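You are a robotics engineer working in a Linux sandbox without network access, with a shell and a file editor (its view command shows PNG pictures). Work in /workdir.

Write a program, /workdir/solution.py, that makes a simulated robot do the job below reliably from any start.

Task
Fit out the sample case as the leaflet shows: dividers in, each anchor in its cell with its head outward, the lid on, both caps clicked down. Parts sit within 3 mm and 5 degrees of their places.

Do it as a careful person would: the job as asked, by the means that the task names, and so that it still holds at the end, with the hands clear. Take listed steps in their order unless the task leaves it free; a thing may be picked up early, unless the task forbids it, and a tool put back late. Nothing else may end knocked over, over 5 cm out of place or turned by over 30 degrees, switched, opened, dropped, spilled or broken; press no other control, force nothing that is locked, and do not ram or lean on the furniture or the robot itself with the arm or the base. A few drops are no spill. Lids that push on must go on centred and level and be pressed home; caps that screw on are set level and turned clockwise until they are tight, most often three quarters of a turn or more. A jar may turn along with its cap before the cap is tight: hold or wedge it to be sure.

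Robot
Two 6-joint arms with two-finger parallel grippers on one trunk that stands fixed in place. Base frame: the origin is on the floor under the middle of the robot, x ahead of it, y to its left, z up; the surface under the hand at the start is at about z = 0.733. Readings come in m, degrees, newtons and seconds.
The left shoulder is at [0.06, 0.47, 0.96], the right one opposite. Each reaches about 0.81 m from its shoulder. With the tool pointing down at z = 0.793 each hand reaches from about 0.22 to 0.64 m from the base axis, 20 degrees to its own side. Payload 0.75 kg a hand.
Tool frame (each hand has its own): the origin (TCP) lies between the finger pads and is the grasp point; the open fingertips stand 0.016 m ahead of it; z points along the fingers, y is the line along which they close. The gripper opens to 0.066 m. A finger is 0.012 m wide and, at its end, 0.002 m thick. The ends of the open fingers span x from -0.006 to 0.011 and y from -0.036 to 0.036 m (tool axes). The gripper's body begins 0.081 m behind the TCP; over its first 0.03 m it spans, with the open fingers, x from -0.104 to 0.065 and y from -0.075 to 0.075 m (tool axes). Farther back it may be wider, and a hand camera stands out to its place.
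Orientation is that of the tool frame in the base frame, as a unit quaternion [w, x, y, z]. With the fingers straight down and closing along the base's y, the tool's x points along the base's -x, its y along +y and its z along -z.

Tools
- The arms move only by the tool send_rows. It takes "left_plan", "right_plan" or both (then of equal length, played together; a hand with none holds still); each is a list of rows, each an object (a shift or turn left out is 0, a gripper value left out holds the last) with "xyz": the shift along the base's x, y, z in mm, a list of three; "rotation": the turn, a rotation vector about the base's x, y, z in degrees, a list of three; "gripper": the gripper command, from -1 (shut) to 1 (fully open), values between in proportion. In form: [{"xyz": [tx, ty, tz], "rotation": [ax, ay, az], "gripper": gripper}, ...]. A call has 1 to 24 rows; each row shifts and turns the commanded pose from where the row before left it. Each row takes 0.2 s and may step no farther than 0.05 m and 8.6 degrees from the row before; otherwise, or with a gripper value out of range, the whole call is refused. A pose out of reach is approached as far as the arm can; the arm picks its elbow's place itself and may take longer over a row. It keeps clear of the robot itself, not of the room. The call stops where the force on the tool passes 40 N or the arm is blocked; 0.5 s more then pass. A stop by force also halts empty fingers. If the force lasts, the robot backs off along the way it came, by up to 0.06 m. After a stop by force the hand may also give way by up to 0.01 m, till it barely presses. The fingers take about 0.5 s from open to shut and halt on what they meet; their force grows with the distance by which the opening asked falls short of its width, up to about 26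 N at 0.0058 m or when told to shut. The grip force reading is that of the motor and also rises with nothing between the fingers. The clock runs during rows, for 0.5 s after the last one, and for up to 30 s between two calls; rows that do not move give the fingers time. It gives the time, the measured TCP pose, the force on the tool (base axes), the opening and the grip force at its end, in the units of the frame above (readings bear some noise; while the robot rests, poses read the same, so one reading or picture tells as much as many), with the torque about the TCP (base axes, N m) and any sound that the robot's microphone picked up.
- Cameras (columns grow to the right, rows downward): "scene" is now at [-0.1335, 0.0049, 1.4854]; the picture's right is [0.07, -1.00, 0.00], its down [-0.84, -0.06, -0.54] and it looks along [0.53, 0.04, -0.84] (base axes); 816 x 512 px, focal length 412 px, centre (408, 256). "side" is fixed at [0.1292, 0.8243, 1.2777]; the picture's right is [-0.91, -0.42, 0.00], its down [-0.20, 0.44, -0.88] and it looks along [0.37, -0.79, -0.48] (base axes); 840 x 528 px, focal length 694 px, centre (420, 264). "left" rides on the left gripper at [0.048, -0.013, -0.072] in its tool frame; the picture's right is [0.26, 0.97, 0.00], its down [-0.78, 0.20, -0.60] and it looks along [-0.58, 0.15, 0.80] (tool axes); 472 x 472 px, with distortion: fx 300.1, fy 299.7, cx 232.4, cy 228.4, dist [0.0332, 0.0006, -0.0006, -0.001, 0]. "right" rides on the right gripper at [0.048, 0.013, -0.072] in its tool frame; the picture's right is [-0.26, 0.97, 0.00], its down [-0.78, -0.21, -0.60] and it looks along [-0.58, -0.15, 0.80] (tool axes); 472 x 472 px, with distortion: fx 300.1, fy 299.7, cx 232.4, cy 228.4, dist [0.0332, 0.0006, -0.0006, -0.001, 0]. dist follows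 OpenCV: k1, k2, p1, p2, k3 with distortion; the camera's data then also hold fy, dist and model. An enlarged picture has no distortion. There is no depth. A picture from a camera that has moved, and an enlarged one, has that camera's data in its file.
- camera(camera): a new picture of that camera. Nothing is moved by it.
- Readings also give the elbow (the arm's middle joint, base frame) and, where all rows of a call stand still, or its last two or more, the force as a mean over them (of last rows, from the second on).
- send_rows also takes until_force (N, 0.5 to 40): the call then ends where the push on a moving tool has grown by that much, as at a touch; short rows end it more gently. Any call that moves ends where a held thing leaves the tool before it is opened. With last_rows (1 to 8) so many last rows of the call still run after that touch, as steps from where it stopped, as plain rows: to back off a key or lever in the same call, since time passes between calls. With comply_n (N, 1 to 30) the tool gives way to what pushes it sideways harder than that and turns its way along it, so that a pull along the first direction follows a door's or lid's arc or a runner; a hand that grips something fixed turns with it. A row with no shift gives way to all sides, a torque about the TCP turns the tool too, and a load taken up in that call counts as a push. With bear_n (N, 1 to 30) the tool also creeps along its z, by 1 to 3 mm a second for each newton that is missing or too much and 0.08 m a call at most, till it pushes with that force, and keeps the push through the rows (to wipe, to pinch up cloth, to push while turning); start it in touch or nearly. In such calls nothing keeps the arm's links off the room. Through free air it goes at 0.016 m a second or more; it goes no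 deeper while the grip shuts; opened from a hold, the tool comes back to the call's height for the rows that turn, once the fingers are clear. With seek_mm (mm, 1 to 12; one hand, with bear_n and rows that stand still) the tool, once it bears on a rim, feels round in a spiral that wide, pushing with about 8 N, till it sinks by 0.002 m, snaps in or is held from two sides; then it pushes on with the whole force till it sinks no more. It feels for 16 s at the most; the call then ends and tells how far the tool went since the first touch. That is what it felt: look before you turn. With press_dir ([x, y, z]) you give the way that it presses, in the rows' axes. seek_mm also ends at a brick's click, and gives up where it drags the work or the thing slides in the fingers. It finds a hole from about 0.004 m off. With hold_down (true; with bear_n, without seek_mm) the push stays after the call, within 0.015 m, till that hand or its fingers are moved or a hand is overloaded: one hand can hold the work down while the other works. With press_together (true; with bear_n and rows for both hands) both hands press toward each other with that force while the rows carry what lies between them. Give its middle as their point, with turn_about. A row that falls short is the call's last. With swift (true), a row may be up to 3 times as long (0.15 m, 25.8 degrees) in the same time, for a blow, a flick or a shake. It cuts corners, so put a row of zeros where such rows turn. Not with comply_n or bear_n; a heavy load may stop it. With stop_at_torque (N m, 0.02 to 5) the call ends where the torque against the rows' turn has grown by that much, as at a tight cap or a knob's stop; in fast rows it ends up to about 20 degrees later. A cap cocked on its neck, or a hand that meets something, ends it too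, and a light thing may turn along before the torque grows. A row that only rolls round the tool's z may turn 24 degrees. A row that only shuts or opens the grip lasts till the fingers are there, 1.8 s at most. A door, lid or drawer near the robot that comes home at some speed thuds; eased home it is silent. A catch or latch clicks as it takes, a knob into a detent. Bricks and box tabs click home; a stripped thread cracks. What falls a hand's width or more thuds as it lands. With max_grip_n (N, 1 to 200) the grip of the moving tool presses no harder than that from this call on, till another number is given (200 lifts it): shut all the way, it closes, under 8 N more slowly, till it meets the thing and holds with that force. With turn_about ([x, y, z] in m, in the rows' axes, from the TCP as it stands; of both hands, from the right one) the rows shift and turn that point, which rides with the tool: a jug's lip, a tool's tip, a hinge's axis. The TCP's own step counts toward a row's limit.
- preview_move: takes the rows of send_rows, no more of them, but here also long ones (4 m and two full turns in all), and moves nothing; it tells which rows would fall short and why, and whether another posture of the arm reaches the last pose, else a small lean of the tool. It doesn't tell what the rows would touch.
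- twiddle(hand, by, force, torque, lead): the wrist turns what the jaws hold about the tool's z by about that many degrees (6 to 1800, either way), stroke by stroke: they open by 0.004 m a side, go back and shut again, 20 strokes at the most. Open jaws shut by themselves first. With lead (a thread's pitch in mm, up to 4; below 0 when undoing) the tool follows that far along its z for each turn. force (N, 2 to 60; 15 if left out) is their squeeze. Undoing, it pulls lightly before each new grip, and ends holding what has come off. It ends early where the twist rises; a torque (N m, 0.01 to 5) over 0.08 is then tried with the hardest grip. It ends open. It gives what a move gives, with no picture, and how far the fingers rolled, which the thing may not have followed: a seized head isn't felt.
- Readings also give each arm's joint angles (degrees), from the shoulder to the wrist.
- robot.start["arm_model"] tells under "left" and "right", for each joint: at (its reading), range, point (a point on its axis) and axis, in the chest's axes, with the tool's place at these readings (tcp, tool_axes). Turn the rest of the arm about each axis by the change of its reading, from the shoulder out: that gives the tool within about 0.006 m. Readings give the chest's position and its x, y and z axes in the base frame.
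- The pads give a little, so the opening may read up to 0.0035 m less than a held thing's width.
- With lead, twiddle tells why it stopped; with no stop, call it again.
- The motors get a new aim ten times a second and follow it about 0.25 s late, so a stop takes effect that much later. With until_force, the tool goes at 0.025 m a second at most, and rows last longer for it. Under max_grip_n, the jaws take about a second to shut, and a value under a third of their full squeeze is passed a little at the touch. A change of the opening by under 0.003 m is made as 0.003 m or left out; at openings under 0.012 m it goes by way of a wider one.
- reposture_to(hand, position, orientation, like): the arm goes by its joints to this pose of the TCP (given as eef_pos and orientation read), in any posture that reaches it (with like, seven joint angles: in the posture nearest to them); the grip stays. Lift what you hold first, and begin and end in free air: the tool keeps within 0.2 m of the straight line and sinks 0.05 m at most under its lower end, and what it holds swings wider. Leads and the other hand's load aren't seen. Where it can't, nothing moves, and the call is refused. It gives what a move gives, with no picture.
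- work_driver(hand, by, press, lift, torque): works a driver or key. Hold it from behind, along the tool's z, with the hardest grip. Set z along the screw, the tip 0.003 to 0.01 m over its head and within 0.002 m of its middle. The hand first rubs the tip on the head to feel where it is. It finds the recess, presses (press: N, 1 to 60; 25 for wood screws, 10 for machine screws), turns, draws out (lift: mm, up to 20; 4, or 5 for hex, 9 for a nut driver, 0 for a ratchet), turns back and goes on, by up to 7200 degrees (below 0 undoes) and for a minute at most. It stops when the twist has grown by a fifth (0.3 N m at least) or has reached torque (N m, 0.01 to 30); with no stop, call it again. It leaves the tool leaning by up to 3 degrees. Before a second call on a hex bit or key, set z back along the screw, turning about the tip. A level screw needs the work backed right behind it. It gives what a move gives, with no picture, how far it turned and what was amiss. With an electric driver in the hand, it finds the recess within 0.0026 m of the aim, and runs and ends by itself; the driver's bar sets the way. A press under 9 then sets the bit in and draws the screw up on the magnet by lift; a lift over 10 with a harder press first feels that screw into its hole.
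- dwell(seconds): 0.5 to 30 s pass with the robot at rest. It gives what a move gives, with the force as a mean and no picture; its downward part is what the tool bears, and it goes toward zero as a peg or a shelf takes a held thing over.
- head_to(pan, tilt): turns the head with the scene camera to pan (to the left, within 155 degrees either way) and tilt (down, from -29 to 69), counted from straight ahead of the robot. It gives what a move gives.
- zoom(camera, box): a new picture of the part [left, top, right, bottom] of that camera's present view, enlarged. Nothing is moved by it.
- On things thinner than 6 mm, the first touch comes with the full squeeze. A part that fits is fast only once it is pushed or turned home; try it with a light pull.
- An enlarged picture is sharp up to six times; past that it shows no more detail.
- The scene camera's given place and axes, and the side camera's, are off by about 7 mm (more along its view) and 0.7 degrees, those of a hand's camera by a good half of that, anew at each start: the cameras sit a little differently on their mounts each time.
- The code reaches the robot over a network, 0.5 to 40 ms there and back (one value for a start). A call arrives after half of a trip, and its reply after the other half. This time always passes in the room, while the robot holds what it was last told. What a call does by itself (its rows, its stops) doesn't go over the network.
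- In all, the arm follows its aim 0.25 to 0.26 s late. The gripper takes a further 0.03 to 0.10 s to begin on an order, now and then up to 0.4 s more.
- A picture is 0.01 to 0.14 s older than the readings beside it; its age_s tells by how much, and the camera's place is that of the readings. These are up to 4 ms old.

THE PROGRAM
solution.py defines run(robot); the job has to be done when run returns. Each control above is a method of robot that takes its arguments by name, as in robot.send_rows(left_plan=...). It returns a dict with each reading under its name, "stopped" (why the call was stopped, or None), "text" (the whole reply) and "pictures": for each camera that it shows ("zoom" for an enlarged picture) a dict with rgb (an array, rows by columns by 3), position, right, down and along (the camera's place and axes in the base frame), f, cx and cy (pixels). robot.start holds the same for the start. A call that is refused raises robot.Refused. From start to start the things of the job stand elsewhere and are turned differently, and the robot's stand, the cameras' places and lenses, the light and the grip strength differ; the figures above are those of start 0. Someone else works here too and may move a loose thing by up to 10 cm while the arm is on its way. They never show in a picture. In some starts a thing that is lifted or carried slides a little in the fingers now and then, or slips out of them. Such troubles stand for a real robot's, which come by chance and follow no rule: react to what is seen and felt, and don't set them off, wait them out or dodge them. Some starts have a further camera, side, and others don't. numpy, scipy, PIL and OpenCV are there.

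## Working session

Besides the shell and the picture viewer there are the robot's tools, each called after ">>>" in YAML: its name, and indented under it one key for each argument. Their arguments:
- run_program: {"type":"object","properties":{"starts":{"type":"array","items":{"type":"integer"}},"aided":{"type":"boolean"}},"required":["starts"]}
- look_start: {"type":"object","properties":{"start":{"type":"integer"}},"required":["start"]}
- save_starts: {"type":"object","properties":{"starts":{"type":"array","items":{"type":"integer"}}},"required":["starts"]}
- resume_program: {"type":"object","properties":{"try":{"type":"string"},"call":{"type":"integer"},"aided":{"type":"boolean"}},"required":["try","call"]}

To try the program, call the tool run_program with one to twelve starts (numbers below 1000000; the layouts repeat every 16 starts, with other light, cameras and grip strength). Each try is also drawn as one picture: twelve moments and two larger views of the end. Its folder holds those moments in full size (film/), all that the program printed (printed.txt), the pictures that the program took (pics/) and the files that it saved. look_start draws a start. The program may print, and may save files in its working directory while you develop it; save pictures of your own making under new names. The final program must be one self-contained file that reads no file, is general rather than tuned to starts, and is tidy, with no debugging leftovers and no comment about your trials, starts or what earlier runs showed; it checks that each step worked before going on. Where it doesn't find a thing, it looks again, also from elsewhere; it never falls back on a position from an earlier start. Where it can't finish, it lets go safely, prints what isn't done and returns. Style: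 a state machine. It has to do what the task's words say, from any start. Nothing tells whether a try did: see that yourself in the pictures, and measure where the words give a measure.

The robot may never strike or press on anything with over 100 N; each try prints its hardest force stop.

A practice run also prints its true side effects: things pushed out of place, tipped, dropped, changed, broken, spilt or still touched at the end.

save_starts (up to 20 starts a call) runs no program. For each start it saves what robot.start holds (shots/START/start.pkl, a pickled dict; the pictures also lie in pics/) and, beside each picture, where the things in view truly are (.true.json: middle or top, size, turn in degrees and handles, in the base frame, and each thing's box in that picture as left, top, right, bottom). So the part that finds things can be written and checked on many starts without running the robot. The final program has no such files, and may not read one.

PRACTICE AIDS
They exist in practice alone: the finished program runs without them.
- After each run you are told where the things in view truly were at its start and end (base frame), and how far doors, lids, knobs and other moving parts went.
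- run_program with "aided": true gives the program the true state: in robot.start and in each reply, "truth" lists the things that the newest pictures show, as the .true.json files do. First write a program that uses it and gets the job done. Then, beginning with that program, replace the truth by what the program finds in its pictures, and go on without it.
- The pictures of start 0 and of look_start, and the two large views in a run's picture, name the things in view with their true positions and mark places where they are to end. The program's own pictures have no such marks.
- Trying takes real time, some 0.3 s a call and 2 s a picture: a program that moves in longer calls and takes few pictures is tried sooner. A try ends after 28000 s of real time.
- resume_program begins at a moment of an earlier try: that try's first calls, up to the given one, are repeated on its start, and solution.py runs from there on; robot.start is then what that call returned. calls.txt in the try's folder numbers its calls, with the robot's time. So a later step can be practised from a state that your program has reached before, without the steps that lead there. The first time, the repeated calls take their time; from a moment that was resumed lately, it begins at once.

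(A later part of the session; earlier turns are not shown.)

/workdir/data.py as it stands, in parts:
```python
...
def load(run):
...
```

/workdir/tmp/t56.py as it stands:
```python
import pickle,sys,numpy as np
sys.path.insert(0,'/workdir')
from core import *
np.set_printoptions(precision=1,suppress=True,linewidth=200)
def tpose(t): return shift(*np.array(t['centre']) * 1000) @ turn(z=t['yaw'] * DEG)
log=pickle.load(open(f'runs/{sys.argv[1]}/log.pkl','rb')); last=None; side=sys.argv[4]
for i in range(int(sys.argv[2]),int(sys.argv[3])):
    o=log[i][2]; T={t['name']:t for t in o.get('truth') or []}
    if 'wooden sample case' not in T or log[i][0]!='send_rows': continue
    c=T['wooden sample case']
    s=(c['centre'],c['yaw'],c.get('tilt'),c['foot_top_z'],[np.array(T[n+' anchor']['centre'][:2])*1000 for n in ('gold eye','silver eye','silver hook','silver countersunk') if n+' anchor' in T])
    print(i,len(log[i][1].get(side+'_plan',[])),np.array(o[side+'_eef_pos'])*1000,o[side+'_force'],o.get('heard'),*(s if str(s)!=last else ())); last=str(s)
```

>>> resume_program:
  try: "047_start153"
  call: 1138
  aided: true

```text
start 153: the program ran to its end; ended at 2080 s after 319 calls; force stops 0; side effects: none; picture: runs/052_start153/film.png
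truly, at the start (base frame, m): wooden sample case middle [0.464, 0.019, 0.749], turned -87.0 degrees; red cross divider middle [0.295, -0.313, 0.748], turned -91.0 degrees; white long divider middle [0.321, -0.313, 0.748], turned -91.0 degrees; white long divider middle [0.347, -0.314, 0.748], turned -91.0 degrees; white long divider middle [0.373, -0.314, 0.748], turned -91.0 degrees; white long divider middle [0.399, -0.314, 0.748], turned -91.0 degrees; gold countersunk anchor middle [0.588, 0.348, 0.734], turned 99.0 degrees; gold stud anchor middle [0.342, 0.225, 0.734], turned 96.0 degrees; gold dome anchor middle [0.655, 0.364, 0.734], turned -95.0 degrees; gold hook anchor middle [0.416, 0.243, 0.735], turned 97.0 degrees; gold eye anchor middle [0.339, 0.366, 0.735], turned 91.0 degrees; silver countersunk anchor middle [0.229, 0.305, 0.734], turned -90.0 degrees; silver stud anchor middle [0.6, 0.221, 0.734], turned 114.0 degrees; silver dome anchor middle [0.291, 0.203, 0.734], turned -81.0 degrees; silver hook anchor middle [0.472, 0.228, 0.735], turned -85.0 degrees; silver eye anchor middle [0.518, 0.295, 0.735], turned 97.0 degrees
truly, at the end (base frame, m): wooden sample case middle [0.357, 0.018, 0.749], turned -85.0 degrees; red cross divider middle [0.357, 0.018, 0.745], turned -175.0 degrees; white long divider middle [0.303, 0.013, 0.745], turned -85.0 degrees; white long divider middle [0.339, 0.016, 0.745], turned -85.0 degrees; white long divider middle [0.375, 0.019, 0.745], turned -85.0 degrees; white long divider middle [0.411, 0.022, 0.745], turned -85.0 degrees; gold countersunk anchor middle [0.279, 0.067, 0.74], turned 13.0 degrees; gold stud anchor middle [0.314, 0.068, 0.74], turned 16.0 degrees; gold dome anchor middle [0.349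, 0.071, 0.74], turned 9.0 degrees; gold hook anchor middle [0.385, 0.074, 0.741], turned 6.0 degrees; gold eye anchor middle [0.429, 0.078, 0.742], turned 177.0 degrees; silver countersunk anchor middle [0.291, -0.042, 0.74], turned -2.0 degrees; silver stud anchor middle [0.326, -0.039, 0.741], turned -8.0 degrees; silver dome anchor middle [0.364, -0.037, 0.741], turned -144.0 degrees; silver hook anchor middle [0.4, -0.035, 0.741], turned -176.0 degrees; silver eye anchor middle [0.435, -0.033, 0.742], turned -116.0 degrees
```

```bash
cd /workdir; grep -vE " look |  go |  gap " runs/052*/printed.txt | cut -c1-160 | grep -v '^ *$' | head -60
```

```text
   5 1627 ASIDE first cap left [343. 144.  48.] [0. 0.] [340. 220.   0.] roll 0
  34 1663 LAID first cap [-0.5  0.4 -0.  -0.  -0.  -0. ]
  34 1663 ASIDE lid left [351.  20.  47.] [-0. -0.] [460. 320.   0.] roll 0
  58 1699 LAID lid [ 0.4  0.   0.  -0.   0.  -0.1]
  63 1705 INSPECT x [-0.6 -0.3 -1.1 -1.2  0.2  0.3 -0.7 -0.3 -1.7 -0.4] y [ 0.5  0.8  0.1  0.6  0.   0.1  0.8  0.3 -1.1 -0.4] not seated ['lid', 'first cap', 's
  63 1705    TRUE x [-1.3 -1.1  0.4  1.6 -0.4 -0.1 -1.  -0.4 -2.3 -0.2] y [ 0.   1.  -0.1  0.8 -0.2  1.2  1.2  1.1  0.2  0. ]
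  95 1758 ROLLED silver stud anchor right 8 [-1.7 -1.1] [-2.3  0.2 -0.1] -> [-1.1 -1.8] [-1.4 -0.9 -0.1]
 101 1771 INSPECT x [-0.7 -0.3 -1.2 -1.2  0.2  0.3 -0.6 -0.2 -1.  -0.4] y [ 0.6  0.9  0.2  0.6  0.   0.2  0.9  0.4 -1.7 -0.4] not seated ['lid', 'first cap', 's
 101 1771    TRUE x [-1.3 -1.1  0.4  1.6 -0.4 -0.1 -1.  -0.4 -1.4 -0.2] y [ 0.   1.  -0.1  0.8 -0.2  1.2  1.2  1.1 -0.9  0. ]
 101 1771 SEAT lid left [0. 0.] roll -0
 129 1811   sink (15.700000000000003, 8.700000000000003) [-0.6  0.1  8.4 -0.   0.2  8.9]
 133 1815   sink (2.700000000000003,) [-0.2  0.1  2.6 -0.1  0.1  3.9]
 137 1820   sink (-1,) [-0.3  0.4  0.6 -0.1  0.5  2.1]
 140 1826   pressed 5 None [346.12  19.16  64.14] [[360.6, 19.6, 786.8], [360.4, 19.5, 786.8], [360.5, 19.2, 787.4]] [5.2, -8.1, 7.5]
 148 1832 SEATED lid [-0.6 -0.4 -0.  -0.6  0.2  0. ] true None roll 0
 153 1842 INSPECT x [-0.7 -0.3 -1.3 -1.2  0.2  0.1 -0.7 -0.3 -1.1 -0.4] y [ 0.5  0.8  0.1  0.6 -0.  -0.1  0.8  0.3 -1.7 -0.5] not seated ['first cap', 'second c
 153 1842    TRUE x [-1.3 -1.1  0.4  1.6 -0.4 -0.1 -1.  -0.4 -1.4 -0.2] y [ 0.   1.  -0.1  0.8 -0.2  1.2  1.2  1.1 -0.9  0. ]
 153 1842 SEAT first cap left [-0. -0.] roll -0
 180 1882   sink (12.200000000000003, 5.200000000000003) [ 0.   0.1  5.8 -0.   0.   5.8]
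 184 1886   sink (-0.7999999999999972,) [ 0.7 -0.1  1.4  0.5 -0.1  1.4]
 188 1890   sink (-1,) [ 0.6 -0.2  1.6  0.5 -0.3  1.6]
 191 1896   pressed 5 None [347.96 147.82  63.51] [[357.5, 146.1, 787.6], [357.4, 146.1, 787.6], [357.1, 146.4, 787.8]] [2.3, -2.7, 9.5]
 199 1901 SEATED first cap [-0.4  0.5  0.  -0.4  0.5  0. ] true None roll 0
 222 1932   pressed 12 None [342.7  150.18  73.99] [[354.2, 147.7, 798.3], [354.5, 147.2, 798.5], [354.4, 147.3, 798.5]] [2.7, -2.3, 16.3]
 225 1932 INSPECT x [-0.3 -0.  -1.  -1.1  0.3  0.  -0.8 -0.4 -1.2 -0.5] y [ 0.3  0.8 -0.   0.5 -0.  -0.3  0.9  0.4 -1.8 -0.4] not seated ['second cap'] [-1.1 -0
 225 1932    TRUE x [-1.3 -1.2  0.4  1.5 -0.4 -0.2 -1.1 -0.4 -1.4 -0.2] y [-1.  -0.  -1.1 -0.2 -1.2  0.2  0.2  0.1 -1.9 -1. ]
 228 1944   pressed 16 None [342.21 150.37  74.  ] [[354.0, 147.5, 798.2], [354.2, 147.3, 798.4], [353.9, 147.5, 798.5]] [2.9, -2.0, 18.3]
 231 1944 INSPECT x [-0.3 -0.1 -1.  -1.1  0.3  0.2 -0.8 -0.4 -1.2 -0.5] y [ 0.3  0.8 -0.   0.5 -0.  -0.4  0.9  0.4 -1.8 -0.4] not seated ['second cap'] [-1.1 -0
 231 1944    TRUE x [-1.3 -1.2  0.4  1.5 -0.4 -0.2 -1.1 -0.4 -1.4 -0.2] y [-1.  -0.  -1.1 -0.2 -1.2  0.2  0.2  0.1 -1.9 -1. ]
 232 1953    SOUND heard: snap
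 234 1955   pressed 20 None [342.93 150.49  72.99] [[354.1, 147.8, 797.6], [353.2, 148.9, 797.4], [354.6, 147.6, 797.5]] [1.7, -0.9, 20.5]
 238 1957 CLICKED first cap left None [-0.2  0.1 -0.  -0.2  0.1 -0. ]
 238 1957 SEAT second cap right [-0.  0.] roll 0
 269 2003   sink (12.200000000000003, 5.200000000000003) [ 0.1  0.6  5.8 -0.1  0.6  5.8]
 273 2007   sink (-0.7999999999999972,) [-0.1  0.6  2.3 -0.1  0.6  2.3]
 277 2012   sink (-1,) [-0.1  0.6  2.3 -0.1  0.6  2.3]
 280 2018   pressed 5 None [ 363.28 -102.07   62.07] [[372.7, -101.0, 785.7], [372.6, -101.2, 785.8], [372.6, -101.2, 786.0]] [2.2, 1.5, 7.0]
 288 2023 SEATED second cap [0.1 0.4 0.  0.1 0.4 0. ] true None roll 0
 306 2047    SOUND heard: snap
 308 2050   pressed 12 None [ 362.18 -104.48   72.37] [[371.6, -101.8, 797.4], [371.8, -102.1, 797.5], [371.4, -102.8, 797.2]] [3.8, 4.3, 16.8]
 312 2052 CLICKED second cap right None [-0.   0.1  0.  -0.   0.1  0. ]
 318 2065 INSPECT x [-1.6 -1.9 -1.6  0.5  1.4  0.  -0.2 -1.1 -1.3] y [-3.7 -3.6 -2.9 -2.5  1.7  2.2  1.9 -0.   1.2] not seated ['gold eye anchor'] [-0.6 -0.9 -0
 318 2065    TRUE x [ 1.7  2.   1.9 -0.1  2.6  1.5 -0.1 -1.4 -1.5] y [-3.2 -3.4 -2.5 -1.4  1.3  2.2  2.2  0.2  1. ]
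Not done: gold eye anchor, gold hook anchor (off its place), gold dome anchor (off its place), gold stud anchor (off its place).
 319 2080 RESULT undone ['gold eye anchor']
 319 2080 END wall 635 cpu 177
```

```bash
cd /workdir && ./py tmp/t56.py 052_start153 296 312 right; ./py - <<'E'
import pickle,numpy as np
for run,rng,side in (('052_start153',(305,306,307),'right'),('025_start123',(1362,1363,1366,1369),'right')):
    log=pickle.load(open(f'runs/{run}/log.pkl','rb'))
    for i in rng:
        o=log[i][2]; print(i,o[side+'_eef_pos'],o[side+'_force'],o[side+'_finger_gap'],o[side+'_finger_force'],o[side+'_joint angles'],o.get('heard')); print('    ',[np.round(r.get('xyz',0),1).tolist() for r in log[i][1][side+'_plan']])
log=pickle.load(open('runs/052_start153/log.pkl','rb'))
for i in (305,306,307,308,309):
    print(i,[(round(t['centre'][0]*1000),round(t['centre'][1]*1000)) for t in log[i][2]['truth'] if 'anchor' in t['name'] or 'case' in t['name']])
print(log[306][2]['text'][:1500])
E
```

```text
301 7 [ 372.2 -101.4  804.7] [2.1, 1.0, 4.0] None [0.357, 0.018, 0.749] -85.0 0 [0.724, 0.774] [array([429.,  78.]), array([435., -33.]), array([400., -35.]), array([291., -42.])]
305 7 [ 372.1 -101.7  798.7] [-1.9, -3.2, 6.9] None
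306 7 [ 371.6 -101.8  797.4] [3.8, 4.3, 16.8] snap
307 4 [ 371.8 -102.1  797.5] [0.5, 2.3, -0.9] None
308 2 [ 371.4 -102.8  797.2] [-1.5, -2.3, -2.1] None
309 7 [ 371.6 -103.5  826.1] [0.0, -0.1, -5.8] None
305 [0.3721, -0.1017, 0.7987] [-1.9, -3.2, 6.9] 0.0 25.7 [51.3, 37.7, 0.0, 85.2, -4.4, 57.2, 12.9] None
     [[3.5, 0.5, 1.7], [-3.2, -0.6, -4.0], [-0.0, -0.0, -2.7], [-0.1, 0.1, -2.2], [-0.1, 0.0, -0.8], 0, 0]
306 [0.3716, -0.1018, 0.7974] [3.8, 4.3, 16.8] 0.0 25.6 [51.2, 37.7, 0.0, 85.4, -4.2, 56.9, 13.1] snap
     [[1.6, -1.7, 2.6], [-1.3, -1.0, -2.8], [-1.4, -1.0, -2.8], [-1.4, -1.0, -2.8], [-1.4, -1.0, -2.8], [-1.4, -1.0, -2.7], 0]
307 [0.3718, -0.1021, 0.7975] [0.5, 2.3, -0.9] 0.0 25.8 [51.2, 37.8, 0.0, 85.3, -4.2, 57.0, 12.9] None
     [[3.0, 3.4, 7.7], [2.7, 1.9, 5.6], [2.7, 1.9, 5.6], 0]
1362 [0.3788, -0.0786, 0.8163] [0.2, 1.7, 5.1] 0.0 23.2 [50.3, 39.8, 0.0, 77.3, 1.6, 63.0, -10.3] None
     [[0.1, -0.1, -0.1], [0.0, 0.1, -2.4], [0.0, 0.1, -2.9], [0.0, 0.1, -2.4], [0.0, 0.0, -0.9], 0, 0]
1363 [0.379, -0.079, 0.816] [-4.9, -5.1, 17.7] 0.0 23.6 [50.4, 39.9, 0.0, 77.1, 1.3, 63.2, -10.4] None
     [[-0.2, 1.7, 3.6], [-0.8, -1.2, -3.0], [-0.8, -1.3, -3.0], [-0.8, -1.3, -2.9], [-0.8, -1.3, -2.9], [-0.9, -1.3, -2.9], [-0.9, -1.3, -2.9], 0]
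1366 [0.3798, -0.0798, 0.8158] [-0.2, 0.7, 21.5] 0.0 23.0 [50.5, 40.0, 0.0, 77.1, 0.7, 63.4, -10.0] None
     [[-2.3, -3.5, -8.3], [-0.9, -1.3, -3.1], [-0.9, -1.3, -3.1], [-0.9, -1.3, -3.1], [-0.9, -1.3, -3.1], [-0.9, -1.3, -3.1], [-0.9, -1.3, -3.0], [-0.9, -1.4, -3.0], [-1.0, -1.4, -3.0], [-1.0, -1.4, -3.0], 0]
1369 [0.3785, -0.0798, 0.8152] [-1.7, -0.9, 26.0] 0.0 23.2 [50.5, 40.1, 0.0, 76.9, 0.7, 63.8, -10.0] snap
     [[-3.0, -3.8, -8.0], [-0.8, -1.2, -3.1], [-0.9, -1.2, -3.0], [-0.9, -1.2, -3.0], [-0.9, -1.3, -3.0], [-0.9, -1.3, -3.0], [-0.9, -1.3, -3.0], [-0.9, -1.3, -3.0], [-0.9, -1.3, -3.0], [-0.9, -1.3, -2.9], [-1.0, -1.4, -2.9], [-1.0, -1.4, -2.9], [-1.0, -1.4, -2.9], 0]
305 [(357, 18), (279, 67), (314, 68), (349, 71), (385, 74), (429, 78), (291, -42), (326, -39), (364, -37), (400, -35), (435, -33)]
306 [(357, 18), (279, 67), (314, 68), (349, 71), (385, 74), (429, 78), (291, -42), (326, -39), (364, -37), (400, -35), (435, -33)]
307 [(357, 18), (279, 67), (314, 68), (349, 71), (385, 74), (429, 78), (291, -42), (326, -39), (364, -37), (400, -35), (435, -33)]
308 [(357, 18), (279, 67), (314, 68), (349, 71), (385, 74), (429, 78), (291, -42), (326, -39), (364, -37), (400, -35), (435, -33)]
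309 [(357, 18), (279, 67), (314, 68), (349, 71), (385, 74), (429, 78), (291, -42), (326, -39), (364, -37), (400, -35), (435, -33)]
time: 2047.4
left_eef_pos: [0.2983, 0.5196, 1.0265]
left_orientation: [-0.012, 0.605, 0.796, 0.014]
left_force: [-1.4, -1.6, -5.8]
left_wrist_torque: [-0.06, -0.06, 0.08]
left_finger_gap: 0.0659
left_finger_force: 0.0
left_joint angles: [-10.0, -21.6, 0.0, 118.3, -2.2, 83.2, -84.3]
left_elbow: [0.006, 0.46, 1.2608]
right_eef_pos: [0.3716, -0.1018, 0.7974]
right_orientation: [0.017, -0.344, 0.938, -0.025]
right_force: [3.8, 4.3, 16.8]
right_wrist_torque: [-0.22, 0.16, 0.08]
right_finger_gap: 0.0
right_finger_force: 25.6
right_joint angles: [51.2, 37.7, 0.0, 85.4, -4.2, 56.9, 13.1]
right_elbow: [0.2049, -0.29, 1.1611]
right joints allow a turn about the tool's z of: [160.0, -180.0]
chest position: [-0.0004, 0.0, 0.9601]
chest axes: [[1.0, 0.0, 0.0002], [0.0, 1.0, 0.0], [-0.0002, 0.0, 1.0]]
head pan, tilt: [-0.1, 52.1]
heard: snap
```

```bash
cd /workdir && ./py tmp/t56.py 052_start153 228 302 right | grep -E "array|snap"; awk '$1>=235 && $1<=301' runs/052_start153/printed.txt | cut -c1-150
```

```text
228 0 [ 297.6 -527.5 1025. ] [-5.8, 1.3, -3.9] None [0.361, 0.017, 0.749] -87.0 0 [0.724, 0.774] [array([429.,  77.]), array([436., -34.]), array([400., -35.]), array([291., -42.])]
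232 0 [ 297.6 -527.5 1025. ] [-4.5, 1.7, -3.4] snap [0.36, 0.017, 0.749] -87.0 0 [0.724, 0.774] [array([429.,  77.]), array([436., -34.]), array([400., -35.]), array([291., -42.])]
278 5 [ 372.7 -101.   785.7] [2.2, 1.5, 7.0] None [0.357, 0.018, 0.749] -85.0 0 [0.724, 0.774] [array([429.,  78.]), array([436., -33.]), array([400., -35.]), array([291., -42.])]
284 2 [ 372.5 -101.3  786.1] [1.4, 2.3, -1.4] None [0.357, 0.018, 0.749] -85.0 0 [0.724, 0.774] [array([429.,  78.]), array([435., -33.]), array([400., -35.]), array([291., -42.])]
 235 1957   go [343. 150. 103.] miss [-0.2  0.3 -0.2  0.  -0.  -0.1]
 238 1957 look l first cap 0.79 0.89 0.84 0.84 1.00 0.00 dh [ 0.1  0.4 -0.2  0.  -0.  -0. ]
 238 1957 CLICKED first cap left None [-0.2  0.1 -0.  -0.2  0.1 -0. ]
 238 1957 SEAT second cap right [-0.  0.] roll 0
 240 1971   go [290. 520. 300.] miss [-1.1 -1.2  1.3  0.1 -0.4  0.2]
 241 1972   go [ 289. -519.  300.] miss [ 0.1  0.1  0.   0.   0.  -0. ]
 242 1977   go [ 465. -197.   55.] miss [ 0.3 -0.4  0.9  0.1 -0.1 -0.3]
 244 1977 look r second cap 1.00 0.89 0.00 1.00 1.00 0.00 dh [ 0.2  0.4  0.3  0.  -0.  -0. ]
 245 1979   go [ 465. -197.   23.] miss [ 1.   0.8  0.3 -0.  -0.2  0. ]
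 246 1981   go [ 465. -197.   23.] miss [-0.3  0.1 -0.4 -0.1  0.   0. ]
 248 1981 look r second cap 0.94 0.89 0.00 0.94 1.00 0.00 dh [-0. -0. -0. -0. -0. -0.]
 249 1982   gap 0 -> 18.9 32.5
 250 1984   go [ 464. -197.   48.] miss [-1.9 -1.3 -1.8 -0.2  0.3  0. ]
 251 1986   go [ 462. -198.   93.] miss [-1.5  0.  -0.3  0.2  0.2 -0.2]
 252 1988   go [ 363. -103.   93.] miss [ 1.1  1.3 -0.6  0.1 -0.1 -0.2]
 255 1988 look r second cap 0.90 0.90 0.81 1.00 0.80 1.00 dh [ 0.6  0.2 -1.6 -0.2  0.1  0.1] grip [ 0.3  0.1 -2.1 -0.1 -1.3  0. ]
 256 1992   go [ 363. -103.   82.] miss [-0.6  0.4  0.7 -0.  -0.2  0. ]
 259 1992 look r second cap 0.92 0.90 0.80 1.00 1.00 1.00 dh [ 0.1  0.2 -0.1 -0.1 -0.   0. ] grip [ 0.4  0.1 -2.2 -0.1 -2.4  0. ]
 260 1996   go [ 363. -103.   74.] miss [-1.4  0.2  0.1  0.1 -0.1  0.4]
 261 1997   go [ 363. -103.   74.] miss [-1.3  0.2 -0.2  0.1 -0.1 -0.1]
 262 1998   go [ 363. -103.   74.] miss [-0.9  0.3 -0.2 -0.1  0.1  0.1]
 265 1998 look r second cap 0.92 0.90 0.80 0.97 1.00 0.92 dh [ 0.   0.1 -0.  -0.  -0.  -0. ] grip [ 0.4  0.1 -2.2 -0.1 -2.9  0. ]
 266 2003   go [ 364. -103.   65.] miss [-0.2  0.7  0.7  0.3 -0.2  0.2]
 269 2003 look r second cap 0.90 0.90 0.81 0.97 1.00 0.80 dh [ 0.1 -0.1 -0.1 -0.1  0.   0. ] grip [ 0.5  0.1 -2.3 -0.1 -3.4  0. ]
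 269 2003   sink (12.200000000000003, 5.200000000000003) [ 0.1  0.6  5.8 -0.1  0.6  5.8]
 270 2007   go [ 364. -103.   59.] miss [-0.2  0.6  3.   0.2  0.   0.3]
 273 2007 look r second cap 0.91 0.90 0.80 1.00 1.00 0.90 dh [ 0.  -0.   0.2  0.  -0.1 -0.1] grip [ 0.4  0.1 -2.3 -0.  -3.6  0. ]
 273 2007   sink (-0.7999999999999972,) [-0.1  0.6  2.3 -0.1  0.6  2.3]
 274 2012   go [ 364. -103.   59.] miss [-0.1  0.5  3.2  0.  -0.1 -0.2]
 277 2012 look r second cap 0.89 0.90 0.80 1.00 1.00 0.90 dh [ 0.   0.1  0.1  0.  -0.   0.1] grip [ 0.4  0.1 -2.3 -0.  -3.7  0. ]
 277 2012   sink (-1,) [-0.1  0.6  2.3 -0.1  0.6  2.3]
 280 2018   pressed 5 None [ 363.28 -102.07   62.07] [[372.7, -101.0, 785.7], [372.6, -101.2, 785.8], [372.6, -101.2, 786.0]] [2.2, 1.5, 7.0]
 283 2018 look r second cap 0.87 0.71 0.70 0.97 1.00 0.80 dh [-0.1 -0.2  0.   0.   0.2  0.1] grip [ 0.5  0.1 -2.5  0.  -4.1  0. ]
 284 2021   gap 32.9 -> 33.0 0.0
 285 2023   go [ 363. -102.   92.] miss [ 0.8 -0.1 -0.5 -0.2  0.  -0.1]
 288 2023 look r second cap 0.84 0.76 0.70 1.00 0.91 0.57 dh [-0.3  0.  -0.2  0.2  0.  -0.2]
 288 2023 SEATED second cap [0.1 0.4 0.  0.1 0.4 0. ] true None roll 0
 289 2027   go [ 364. -102.   92.] miss [-0.4 -0.8 -0.1 -0.1  0.1  0. ]
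 290 2029   go [ 363. -103.  105.] miss [ 2.5 -0.8 -0.   0.  -0.2 -0. ]
 293 2029 look r second cap 0.92 0.77 0.71 0.98 0.87 0.55 dh [ 0.4  0.1 -0.4  0.1  0.1  0.1]
 294 2033   go [ 362. -103.   97.] miss [ 0.9 -0.5  0.7  0.  -0.1 -0.2]
 297 2033 look r second cap 0.92 0.79 0.71 1.00 0.92 0.57 dh [ 0.2 -0.   0.1  0.2 -0.1 -0. ]
 300 2033 look r second cap 0.92 0.79 0.71 1.00 0.90 0.57 dh [-0.1 -0.1  0.   0.1 -0.1 -0. ]
 301 2041   go [ 363. -103.   79.] miss [ 0.5 -0.1  0.9  0.2 -0.  -0.1]
```

```bash
cd /workdir && wc -l src/* && cat src/88_work.py
```

```text
   145 src/10_head.py
   216 src/20_models.py
   314 src/30_vision.py
    99 src/40_overview.py
   130 src/50_chain.py
   280 src/60_arm.py
   282 src/70_parts.py
   311 src/80_bench.py
   247 src/85_plans.py
   238 src/88_work.py
   238 src/90_job.py
  2500 total
# ------------------------------------------------------------------------------------------- handling

FINGERTIPS = np.array([[5.4, -10, FINGERTIP], [5.4, 10, FINGERTIP]])
DROP_HEIGHT = 11.0  # the least height of an anchor over its seat at which upright fingers have room to open
ROLLING_RATIO = 1.7  # the way of a fingertip on an anchor's sleeve for each mm that the anchor rolls


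class Worker:
    """Carries out plans, and looks before and after each step."""

    def __init__(self, bench, planner):
        self.bench, self.planner, self.arms = bench, planner, bench.arms

    def park(self, arm):
        if norm(difference(arm.park_pose(), arm.hand.pose)[:3]) > 70:
            arm.go(*self.planner.route(arm, arm.park_pose()), gap=None if arm.held else FULL_GAP, pace=32)

    def travel(self, arm, goal, gap=None, land=True):
        """Takes a hand through free air to a pose, or only to above it, with the other arm out of the way."""
        for other in self.arms:
            if other is not arm:
                self.park(other)
        goal = arm.within_reach(goal)
        up, *across = self.planner.route(arm, goal)
        arm.go(up)
        arm.go(*across, *[goal] * land, gap=gap)

    def inspect(self):
        arm, pose = self.planner.viewpoint()
        self.travel(arm, pose, FULL_GAP)
        self.bench.inspect(closely=True)

    def line_up(self, arm, part, goal, points, tolerance):
        """Looks and moves by turns until points of the hand's frame are where goal() wants them."""
        for attempt in range(7):
            self.bench.look(arm, part)
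            if arm.is_at(goal(), points(), np.array(tolerance) * (1 + attempt / 8)):
                return
            if arm.chain.strain(goal()) > 1.5:
                raise Setback(f"the {arm.side} arm can't take the pose for the {part.name}")
            arm.settle(goal(), points(), np.array(tolerance) * 0.8)
        raise Setback(f"the {arm.side} hand does not come to rest at the {part.name}")

    def close_in(self, plan, height, tolerance):
        """Lines an empty hand up at a height over its grasp."""
        self.line_up(plan.arm, plan.part, lambda: raised(plan.part.hand_at(plan.grasp), height),
                     lambda: FINGERTIPS, tolerance)

    def approach(self, plan):
        self.travel(plan.arm, raised(plan.part.hand_at(plan.grasp), 32), plan.grasp.gap)
        self.close_in(plan, 24, (2.5, 12))

    def grip(self, plan):
        arm, part = plan.arm, plan.part
        self.approach(plan)
        arm.settle(part.hand_at(plan.grasp), FINGERTIPS, (1.0, 0.8))
        self.close_in(plan, 0, (1.3, 1.0))
        if plan.final and not part.suits(arm.hand.pose):
            raise Setback(f"the {part.name} has rolled on")
        arm.set_gap(0)
        if not arm.feels(plan.grasp.width):
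            raise Setback(f"the {arm.side} hand has not got hold of the {part.name}")

    def carry(self, plan, height):
        """Takes a part, unless the hand has it already, and brings it to a height over its target."""
        if not plan.arm.held:
            self.grip(plan)
            plan.arm.hold(plan)
            plan.arm.rise(25)
        plan.arm.plan = plan
        self.travel(plan.arm, self.aim(plan, height), land=False)
        if not plan.arm.feels(plan.grasp.width):
            raise Setback(f"the {plan.part.name} has slipped out of the {plan.arm.side} hand")
        self.bench.look(plan.arm, plan.part)
        plan.arm.go(plan.arm.within_reach(self.aim(plan, height)), pace=16)

    def aim(self, plan, height):
        """The pose of the hand in which the part that it holds is at a height over its target."""
        target = self.bench.case.world() @ plan.target if plan.final else plan.target
        return raised(plan.part.hand_for(target, plan.arm.hand.pose, plan.final), height)

    def hover(self, plan, height, tolerance):
        arm, part = plan.arm, plan.part
        self.line_up(arm, part, lambda: self.aim(plan, height),
                     lambda: apply(inverse(arm.hand.pose) @ part.world(), part.ends()), tolerance)

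    def miss(self, plan):
        """How far the ends of a held part are from their places in its seat."""
        ends = plan.part.ends()
        return apply(plan.part.world(), ends) - apply(self.bench.case.world() @ plan.target, ends)

    def sink(self, plan, *heights):
        """Lowers the held part gently, and looks how far its higher end is then over its seat."""
        plan.arm.go(*[self.aim(plan, height) for height in heights], pace=2.5, free=False)
        self.bench.look(plan.arm, plan.part)
        return self.miss(plan)[:, 2].max()

    def thread(self, plan):
        """Lowers the held part into its grooves or onto its pins. Where it catches, it is lifted and tried again."""
        arm, entry = plan.arm, plan.part.entry
        for _ in range(8):
            self.hover(plan, entry + 4, (1.3, 2.5))
            if self.sink(plan, entry + 2, entry - 5) < entry - 0.9 and self.sink(plan, entry - 11) < entry - 4:
                if self.sink(plan, -1) > 1.5:
                    arm.press(5)
                    self.bench.look(arm, plan.part)
                if self.miss(plan)[:, 2].max() < 6:
                    return
            arm.go(raised(arm.hand.pose, 7), pace=4, free=False)
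        raise Setback(f"the {plan.part.name} does not go in")

    def let_go(self, plan, gap):
        """Opens the hand, takes the part to lie at its target, and rises."""
        arm, part = plan.arm, plan.part
        arm.set_gap(gap)
        arm.plan, part.pose, part.parent = None, plan.target, self.bench.case if plan.final else None
        arm.rise(30)

    def set_aside(self, plan):
        self.carry(plan, 16)
        self.hover(plan, 12, (6, 10))
        plan.arm.go(self.aim(plan, -1), pace=5, free=False)
        self.let_go(plan, plan.grasp.gap)
        self.bench.look(plan.arm, plan.part)

    def seat(self, plan):
        arm, part = plan.arm, plan.part
        self.carry(plan, part.entry + 12)
        if isinstance(part, Anchor):
            self.hover(plan, part.entry + 6, (2, 12))
            if not part.suits(arm.hand.pose, LEEWAY):
                raise Setback(f"the {part.name} lies askew in the {arm.side} hand")
            self.hover(plan, DROP_HEIGHT * (1 + abs(plan.grasp.pose[2, 0])), (0.9, 1.2))
        else:
            self.thread(plan)
        self.let_go(plan, arm.gap + part.slack)
        self.bench.look(arm, part)

    @contextlib.contextmanager
    def touching(self, plan, offset):
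        """Poises the fingertips over an anchor, shifted by offset(), and afterwards lifts them so that it stays."""
        arm, anchor = plan.arm, plan.part

        def poised():
            joints = arm.chain.solve(shift(*offset()) @ anchor.hand_at(plan.grasp))
            return arm.chain.forward(arm.dipped(joints, -6))[0]

        self.approach(plan)
        self.line_up(arm, anchor, poised, lambda: FINGERTIPS, (1.2, 1.2))
        yield
        arm.ease_off()
        arm.rise(20)
        self.bench.look(arm, anchor)

    def roll_to_centre(self, plan):
        """Rolls an anchor to the middle of its cell with the fingertips."""
        def way():
            return -self.bench.case.world()[:3, 1] * plan.part.off_centre()[1]

        with self.touching(plan, lambda: -way() * (ROLLING_RATIO - 1) / 2):
            for depth in (9.5, 2.5, 2.5):
                plan.arm.stroke(depth, way() * ROLLING_RATIO + unit(way()))
                self.bench.look(plan.arm, plan.part)
                if norm(way()) < 1.6:
                    break

    def push_outward(self, plan):
        """Pushes an anchor along its cell by the washer, bit by bit."""
        outward = unit(plan.part.world()[:3, 0] * [1, 1, 0])
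        with self.touching(plan, lambda: -outward * 4):
            for depth in (8, 1, 1, 1, 1, 1, 1):
                plan.arm.stroke(depth, outward * 3.5)
                self.bench.look(plan.arm, plan.part)
                if plan.part.off_centre()[0] > -1:
                    break
            plan.arm.stroke(1, -outward * 3)

    def click_down(self, plan):
        """Presses on a cap with the shut fingertips, harder each time, until it clicks or an anchor is jolted."""
        arm, cap, clicks = plan.arm, plan.part, plan.arm.link.clicks
        self.approach(plan)
        self.close_in(plan, 6, (1.2, 2))
        places = [anchor.off_centre() for anchor in self.bench.anchors]
        arm.go(raised(cap.hand_at(plan.grasp), -2), pace=2.5, free=False)
        for force in (12, 16, 20, 24, 29):
            arm.press(force)
            if arm.link.clicks > clicks:
                break
            self.bench.inspect()
            if any(norm(anchor.off_centre() - place) > 2.5 for anchor, place in zip(self.bench.anchors, places)):
                break
        arm.rise(30)
        self.bench.look(arm, cap)

    def slide_case(self, plan):
        arm, case = plan.arm, plan.part
        self.grip(plan)
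        hold, lag = inverse(case.world()) @ arm.hand.pose, np.zeros(6)
        for pose in plan.target[1:] + plan.target[-1:]:
            aim, before = moved(pose, lag), arm.hand.pose
            arm.go(aim @ hold, pace=6, free=False)
            case.pose = flat(arm.hand.pose @ inverse(before) @ case.pose)
            self.bench.follow(case, self.bench.close_up(case.corners(35)))
            lag = difference(aim, case.pose)
            if np.abs(lag / spread(25, 25, 1, 1, 1, 8)).max() > 1:
                break
        arm.go(arm.hand.pose, free=False)
        arm.set_gap(plan.grasp.gap)
        arm.rise(45)
        self.bench.look(arm, case)

    def withdraw(self, arm):
        """Frees a hand after a setback and lifts it. It keeps what it holds, unless that is in its seat already."""
        plan = arm.plan
        if plan and not arm.feels(plan.grasp.width):
            plan.part.place(plan.part.world())
            plan.part.found, arm.plan = False, None
        elif plan and plan.final and np.all(np.abs(self.miss(plan)) < [4, 4, 6]):
            self.let_go(plan, arm.gap + plan.part.slack)
        if not arm.held and arm.pinches():
            arm.set_gap(arm.gap + 5)
        if arm.hand.pose[2, 3] < 90:
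            arm.rise(35)
            arm.drive.gain = FIRST_GAIN

    def put_down(self, arm):
        """Lays what a hand still holds on a free spot of the table, or else on what is right under it."""
        part = arm.held
        plan = next(self.planner.plans(part, self.planner.free_places(part, []), False), None)
        if plan:
            with contextlib.suppress(Setback):
                self.travel(arm, self.aim(plan, 16))
        with contextlib.suppress(Setback):
            for height in np.linspace(part.corners()[:, 2].min(), 0, 8):
                arm.settle(raised(arm.hand.pose, height - part.corners()[:, 2].min()), FINGERTIPS, (4, 2))
        self.let_go(arm.plan._replace(target=part.world(), final=False), arm.gap + 10)
```

```bash
cd /workdir && cat src/90_job.py && cat build.sh && cat fin.py
```

```text
# ------------------------------------------------------------------------------------------------ job

TRIES = 8  # for each step with each part
TOLERANCE = 3.0  # how far a part may end from its place
CENTRED = 2.0  # how far an anchor may lie from the middle of its cell without being rolled back

# Poses for the left hand, mirrored for the right one: x, y, z, the camera's side and the lean in degrees.
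CALIBRATION_VIEWS = [(480, 380, 150, 90, 20), (380, 200, 140, 180, 10), (400, 120, 140, -120, 10)]
SEARCH_VIEWS = [(330, 400, 150, 0, 0), (330, 240, 150, 0, 0), (330, 70, 150, 0, 0), (480, 150, 170, 100, 20),
                (520, 380, 190, 180, 15), (450, 330, 190, -90, 10)]


def hand_poses(arm, views):
    return [shift(x, arm.sign * y, z) @ downward(arm.sign * yaw * DEG, lean * DEG) for x, y, z, yaw, lean in views]


class Stuck(Exception):
    """A step has been tried too often."""


class Job:
    """The state machine. Each state is a method that does its step and gives the next state, or None at the end."""

    def __init__(self, robot):
        self.link = Link(robot)
        self.arms = [Arm(self.link, side) for side in ("left", "right")]
        self.bench = Bench(self.link, self.arms)
        self.planner = Planner(self.bench)
        self.worker = Worker(self.bench, self.planner)
        self.part, self.tries, self.clicked = self.bench.case, collections.Counter(), set()

    def run(self):
        state = self.get_ready
        while state:
            try:
                state = state()
            except Setback as setback:
                print(f"Setback: {setback}.")
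                state = self.recover
            except Stuck as stuck:
                print(f"Giving up: {stuck}.")
                state = self.give_up

    def attempt(self, step, limit=TRIES):
        self.tries[step, self.part] += 1
        if self.tries[step, self.part] > limit:
            raise Stuck(f"could not {step} the {self.part.name}")

    @contextlib.contextmanager
    def listening(self):
        """Notes whether the cap at hand clicks home meanwhile, and stays there."""
        clicks = self.link.clicks
        try:
            yield
        finally:
            if isinstance(self.part, Cap) and self.link.clicks > clicks:
                self.clicked.add(self.part)

    def held(self):
        return [arm.held for arm in self.arms if arm.held]

    def undone(self):
        return [part for part in self.bench.kit
                if not (part in self.clicked if isinstance(part, Cap) else part.seated())]

    def to_do(self):
        """What can still be done, in order. Once a cap has clicked, the lid stays on; a cap that balks comes last."""
        return sorted((part for part in self.undone() if isinstance(part, Cap) or not self.clicked),
                      key=lambda part: self.tries["click down", part] // 2)

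    def strays(self, limit):
        """The anchors that lie farther than that from their places. With each try, less is asked of one."""
        def worth_a_try(anchor):
            (along, across), tries = anchor.off_centre(), self.tries["centre", anchor]
            return (tries < 5 and max(-along, abs(across)) > 1.5
                    and np.hypot(along, across) > max(limit, CENTRED + tries / 4))

        return [anchor for anchor in self.bench.anchors if anchor.seated() and worth_a_try(anchor)]

    def get_ready(self):
        for arm in self.arms:
            arm.go(arm.park_pose(), gap=FULL_GAP)
        return self.survey

    def survey(self):
        for arm in self.arms:
            self.worker.park(arm)
        self.bench.survey()
        if not all(arm.calibrated for arm in self.arms):
            return self.calibrate
        unseen = [part for part in (self.bench.case, *self.bench.kit) if not part.known() and not isinstance(part, Cap)]
        if unseen and not (self.bench.case.found and self.tries["find", unseen[0]]):
            self.part = unseen[0]
            return self.search
        return self.place_case

    def calibrate(self):
        """Shows each hand's camera the table from a few poses, which tells how the arm truly moves."""
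        for arm in (arm for arm in self.arms if not arm.calibrated):
            views = []
            for pose in hand_poses(arm, CALIBRATION_VIEWS[::-1]):
                self.worker.travel(arm, pose, 30)
                views.append(arm.view())
            arm.find_camera(views)
            for pose in hand_poses(arm, CALIBRATION_VIEWS + SEARCH_VIEWS[3:]):
                self.worker.travel(arm, pose)
                with contextlib.suppress(Setback):
                    self.bench.look(arm)
                arm.calibrated = len(arm.calibration.sightings) >= len(CALIBRATION_VIEWS)
                if arm.calibrated:
                    break
            else:
                raise Setback(f"the {arm.side} camera does not see what it should")
        return self.survey

    def search(self):
        """Looks for a part with the hands' cameras, into the corners that the head's camera can't see."""
        self.attempt("find", 4)
        if self.part.parent is self.bench.case and self.bench.case.found:
            self.worker.inspect()
        for arm in self.planner.free_arms():
            for pose in hand_poses(arm, SEARCH_VIEWS):
                if not self.part.known():
                    self.worker.travel(arm, pose, FULL_GAP)
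                    self.bench.search(arm)
        return self.place_case if self.part.known() else self.survey

    def place_case(self):
        """Slides the case to where both arms reach all of it, after clearing its way."""
        if self.tries["slide", self.bench.case] >= TRIES or all(anchor.seated() for anchor in self.bench.anchors):
            return self.choose
        way, in_the_way = self.planner.case_way()
        if len(way) == 1:
            return self.choose
        in_the_way = list(dict.fromkeys(self.held() + in_the_way))
        self.part = in_the_way[0] if in_the_way else self.bench.case
        if in_the_way:
            self.attempt("set aside")
            self.worker.set_aside(self.planner.aside_plan(self.part, way))
            return self.place_case if len(in_the_way) > 1 else self.survey
        self.attempt("slide")
        self.worker.slide_case(self.planner.case_plan(way))
        return self.survey

    def choose(self):
        """Picks the next step of the leaflet, or what has to be put away for it."""
        if not self.to_do():
            return self.finish
        self.part, lid = self.to_do()[0], self.bench.lid
        if lid.in_case() and not self.clicked and self.strays(TOLERANCE) and self.tries["put away", lid] < 2:
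            self.part = self.strays(TOLERANCE)[0]
        covers = [part for part in (*self.bench.caps, lid) if part.in_case() and not isinstance(self.part, Cap)]
        spare = [part for part in self.held() + covers if part.known() and part is not self.part]
        if spare:
            self.part = spare[0]
            return self.put_away
        if not self.part.known():
            return self.search
        if isinstance(self.part, Anchor) and not self.bench.label_seen:
            raise Setback("the case's label is not in sight")
        if self.part is lid and not lid.in_case() and not self.held():
            return self.check_anchors
        return self.click if self.part.seated() else self.fit_part

    def put_away(self):
        self.attempt("put away", 4)
        self.worker.set_aside(self.planner.aside_plan(self.part, [self.bench.case.pose]))
        return self.choose

    def fit_part(self):
        """Puts a part into its seat, or else to a spot from which that can be done."""
        plan = self.planner.seat_plan(self.part)
        if plan and (plan.arm.plan or plan).final:
            self.attempt("seat")
            with self.listening():
                self.worker.seat(plan)
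        else:
            self.attempt("set aside")
            self.worker.set_aside(self.planner.aside_plan(self.part, [self.bench.case.pose]))
        if self.part is self.bench.lid and self.part.seated():
            self.worker.inspect()
        return self.choose

    def check_anchors(self):
        """Looks at everything that the lid will cover."""
        self.worker.inspect()
        if self.undone()[0] is not self.bench.lid:
            return self.survey
        return self.centre_anchors if self.strays(CENTRED) else self.fit_part

    def centre_anchors(self):
        for anchor in self.strays(CENTRED):
            self.part, (along, across) = anchor, anchor.off_centre()
            self.attempt("centre")
            if -along > abs(across):
                self.worker.push_outward(self.planner.touch_plan(anchor, anchor.touches(anchor.washer - 6, 8)))
            else:
                self.worker.roll_to_centre(self.planner.touch_plan(anchor, anchor.touches(anchor.waist, 3.5)))
        return self.choose

    def click(self):
        self.attempt("click down", 4)
        with self.listening():
            self.worker.click_down(self.planner.touch_plan(self.part, self.part.touches()))
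        if self.part not in self.clicked:
            self.worker.inspect()
        return self.choose

    def finish(self):
        self.worker.inspect()
        for arm in self.arms:
            self.worker.park(arm)
        return self.report

    def recover(self):
        self.attempt("get past the setbacks with", 2 * TRIES)
        for arm in self.arms:
            self.worker.withdraw(arm)
        return self.survey

    def give_up(self):
        for arm in self.arms:
            with contextlib.suppress(Setback):
                self.worker.withdraw(arm)
                if arm.held:
                    self.worker.put_down(arm)
                self.worker.park(arm)
        return self.report

    def report(self):
        faults = [part.name for part in self.undone()]
        faults += [f"{anchor.name} (off its place)" for anchor in self.bench.anchors
                   if anchor.seated() and norm(anchor.off_centre()) > TOLERANCE]
        print(f"Not done: {', '.join(faults)}." if faults else "The case is fitted out and closed.")


def run(robot):
    Job(robot).run()
#!/bin/bash
cd /workdir; cat src/[0-9]*.py > core.py
if [ "$1" = dev ]; then shift; cat core.py dev.py "$@" > solution.py; elif [ "$1" = final ]; then cp core.py solution.py; fi
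"""final true offsets from the last truth in the log (aided) or from result text"""
import sys,glob,pickle,numpy as np,re,os
np.set_printoptions(precision=1,suppress=True,linewidth=200)
CY={"eye":72,"hook":36,"dome":0,"stud":-36,"countersunk":-72}
for d in sorted(glob.glob(f'runs/{sys.argv[1]}*')):
    L=open(d+'/printed.txt').read().split('\n')
    print('==',d[5:])
    for pat in ('INSPECT','TRUE'):
        l=[x for x in L if pat in x]
        if l: print(re.sub(r'\s+',' ',l[-1])[:230])
    for x in L:
        if re.search('Setback|Giving|Not done|CRASH|Error|STOPPED|SOUND',x): print('   ',x[:150])
```

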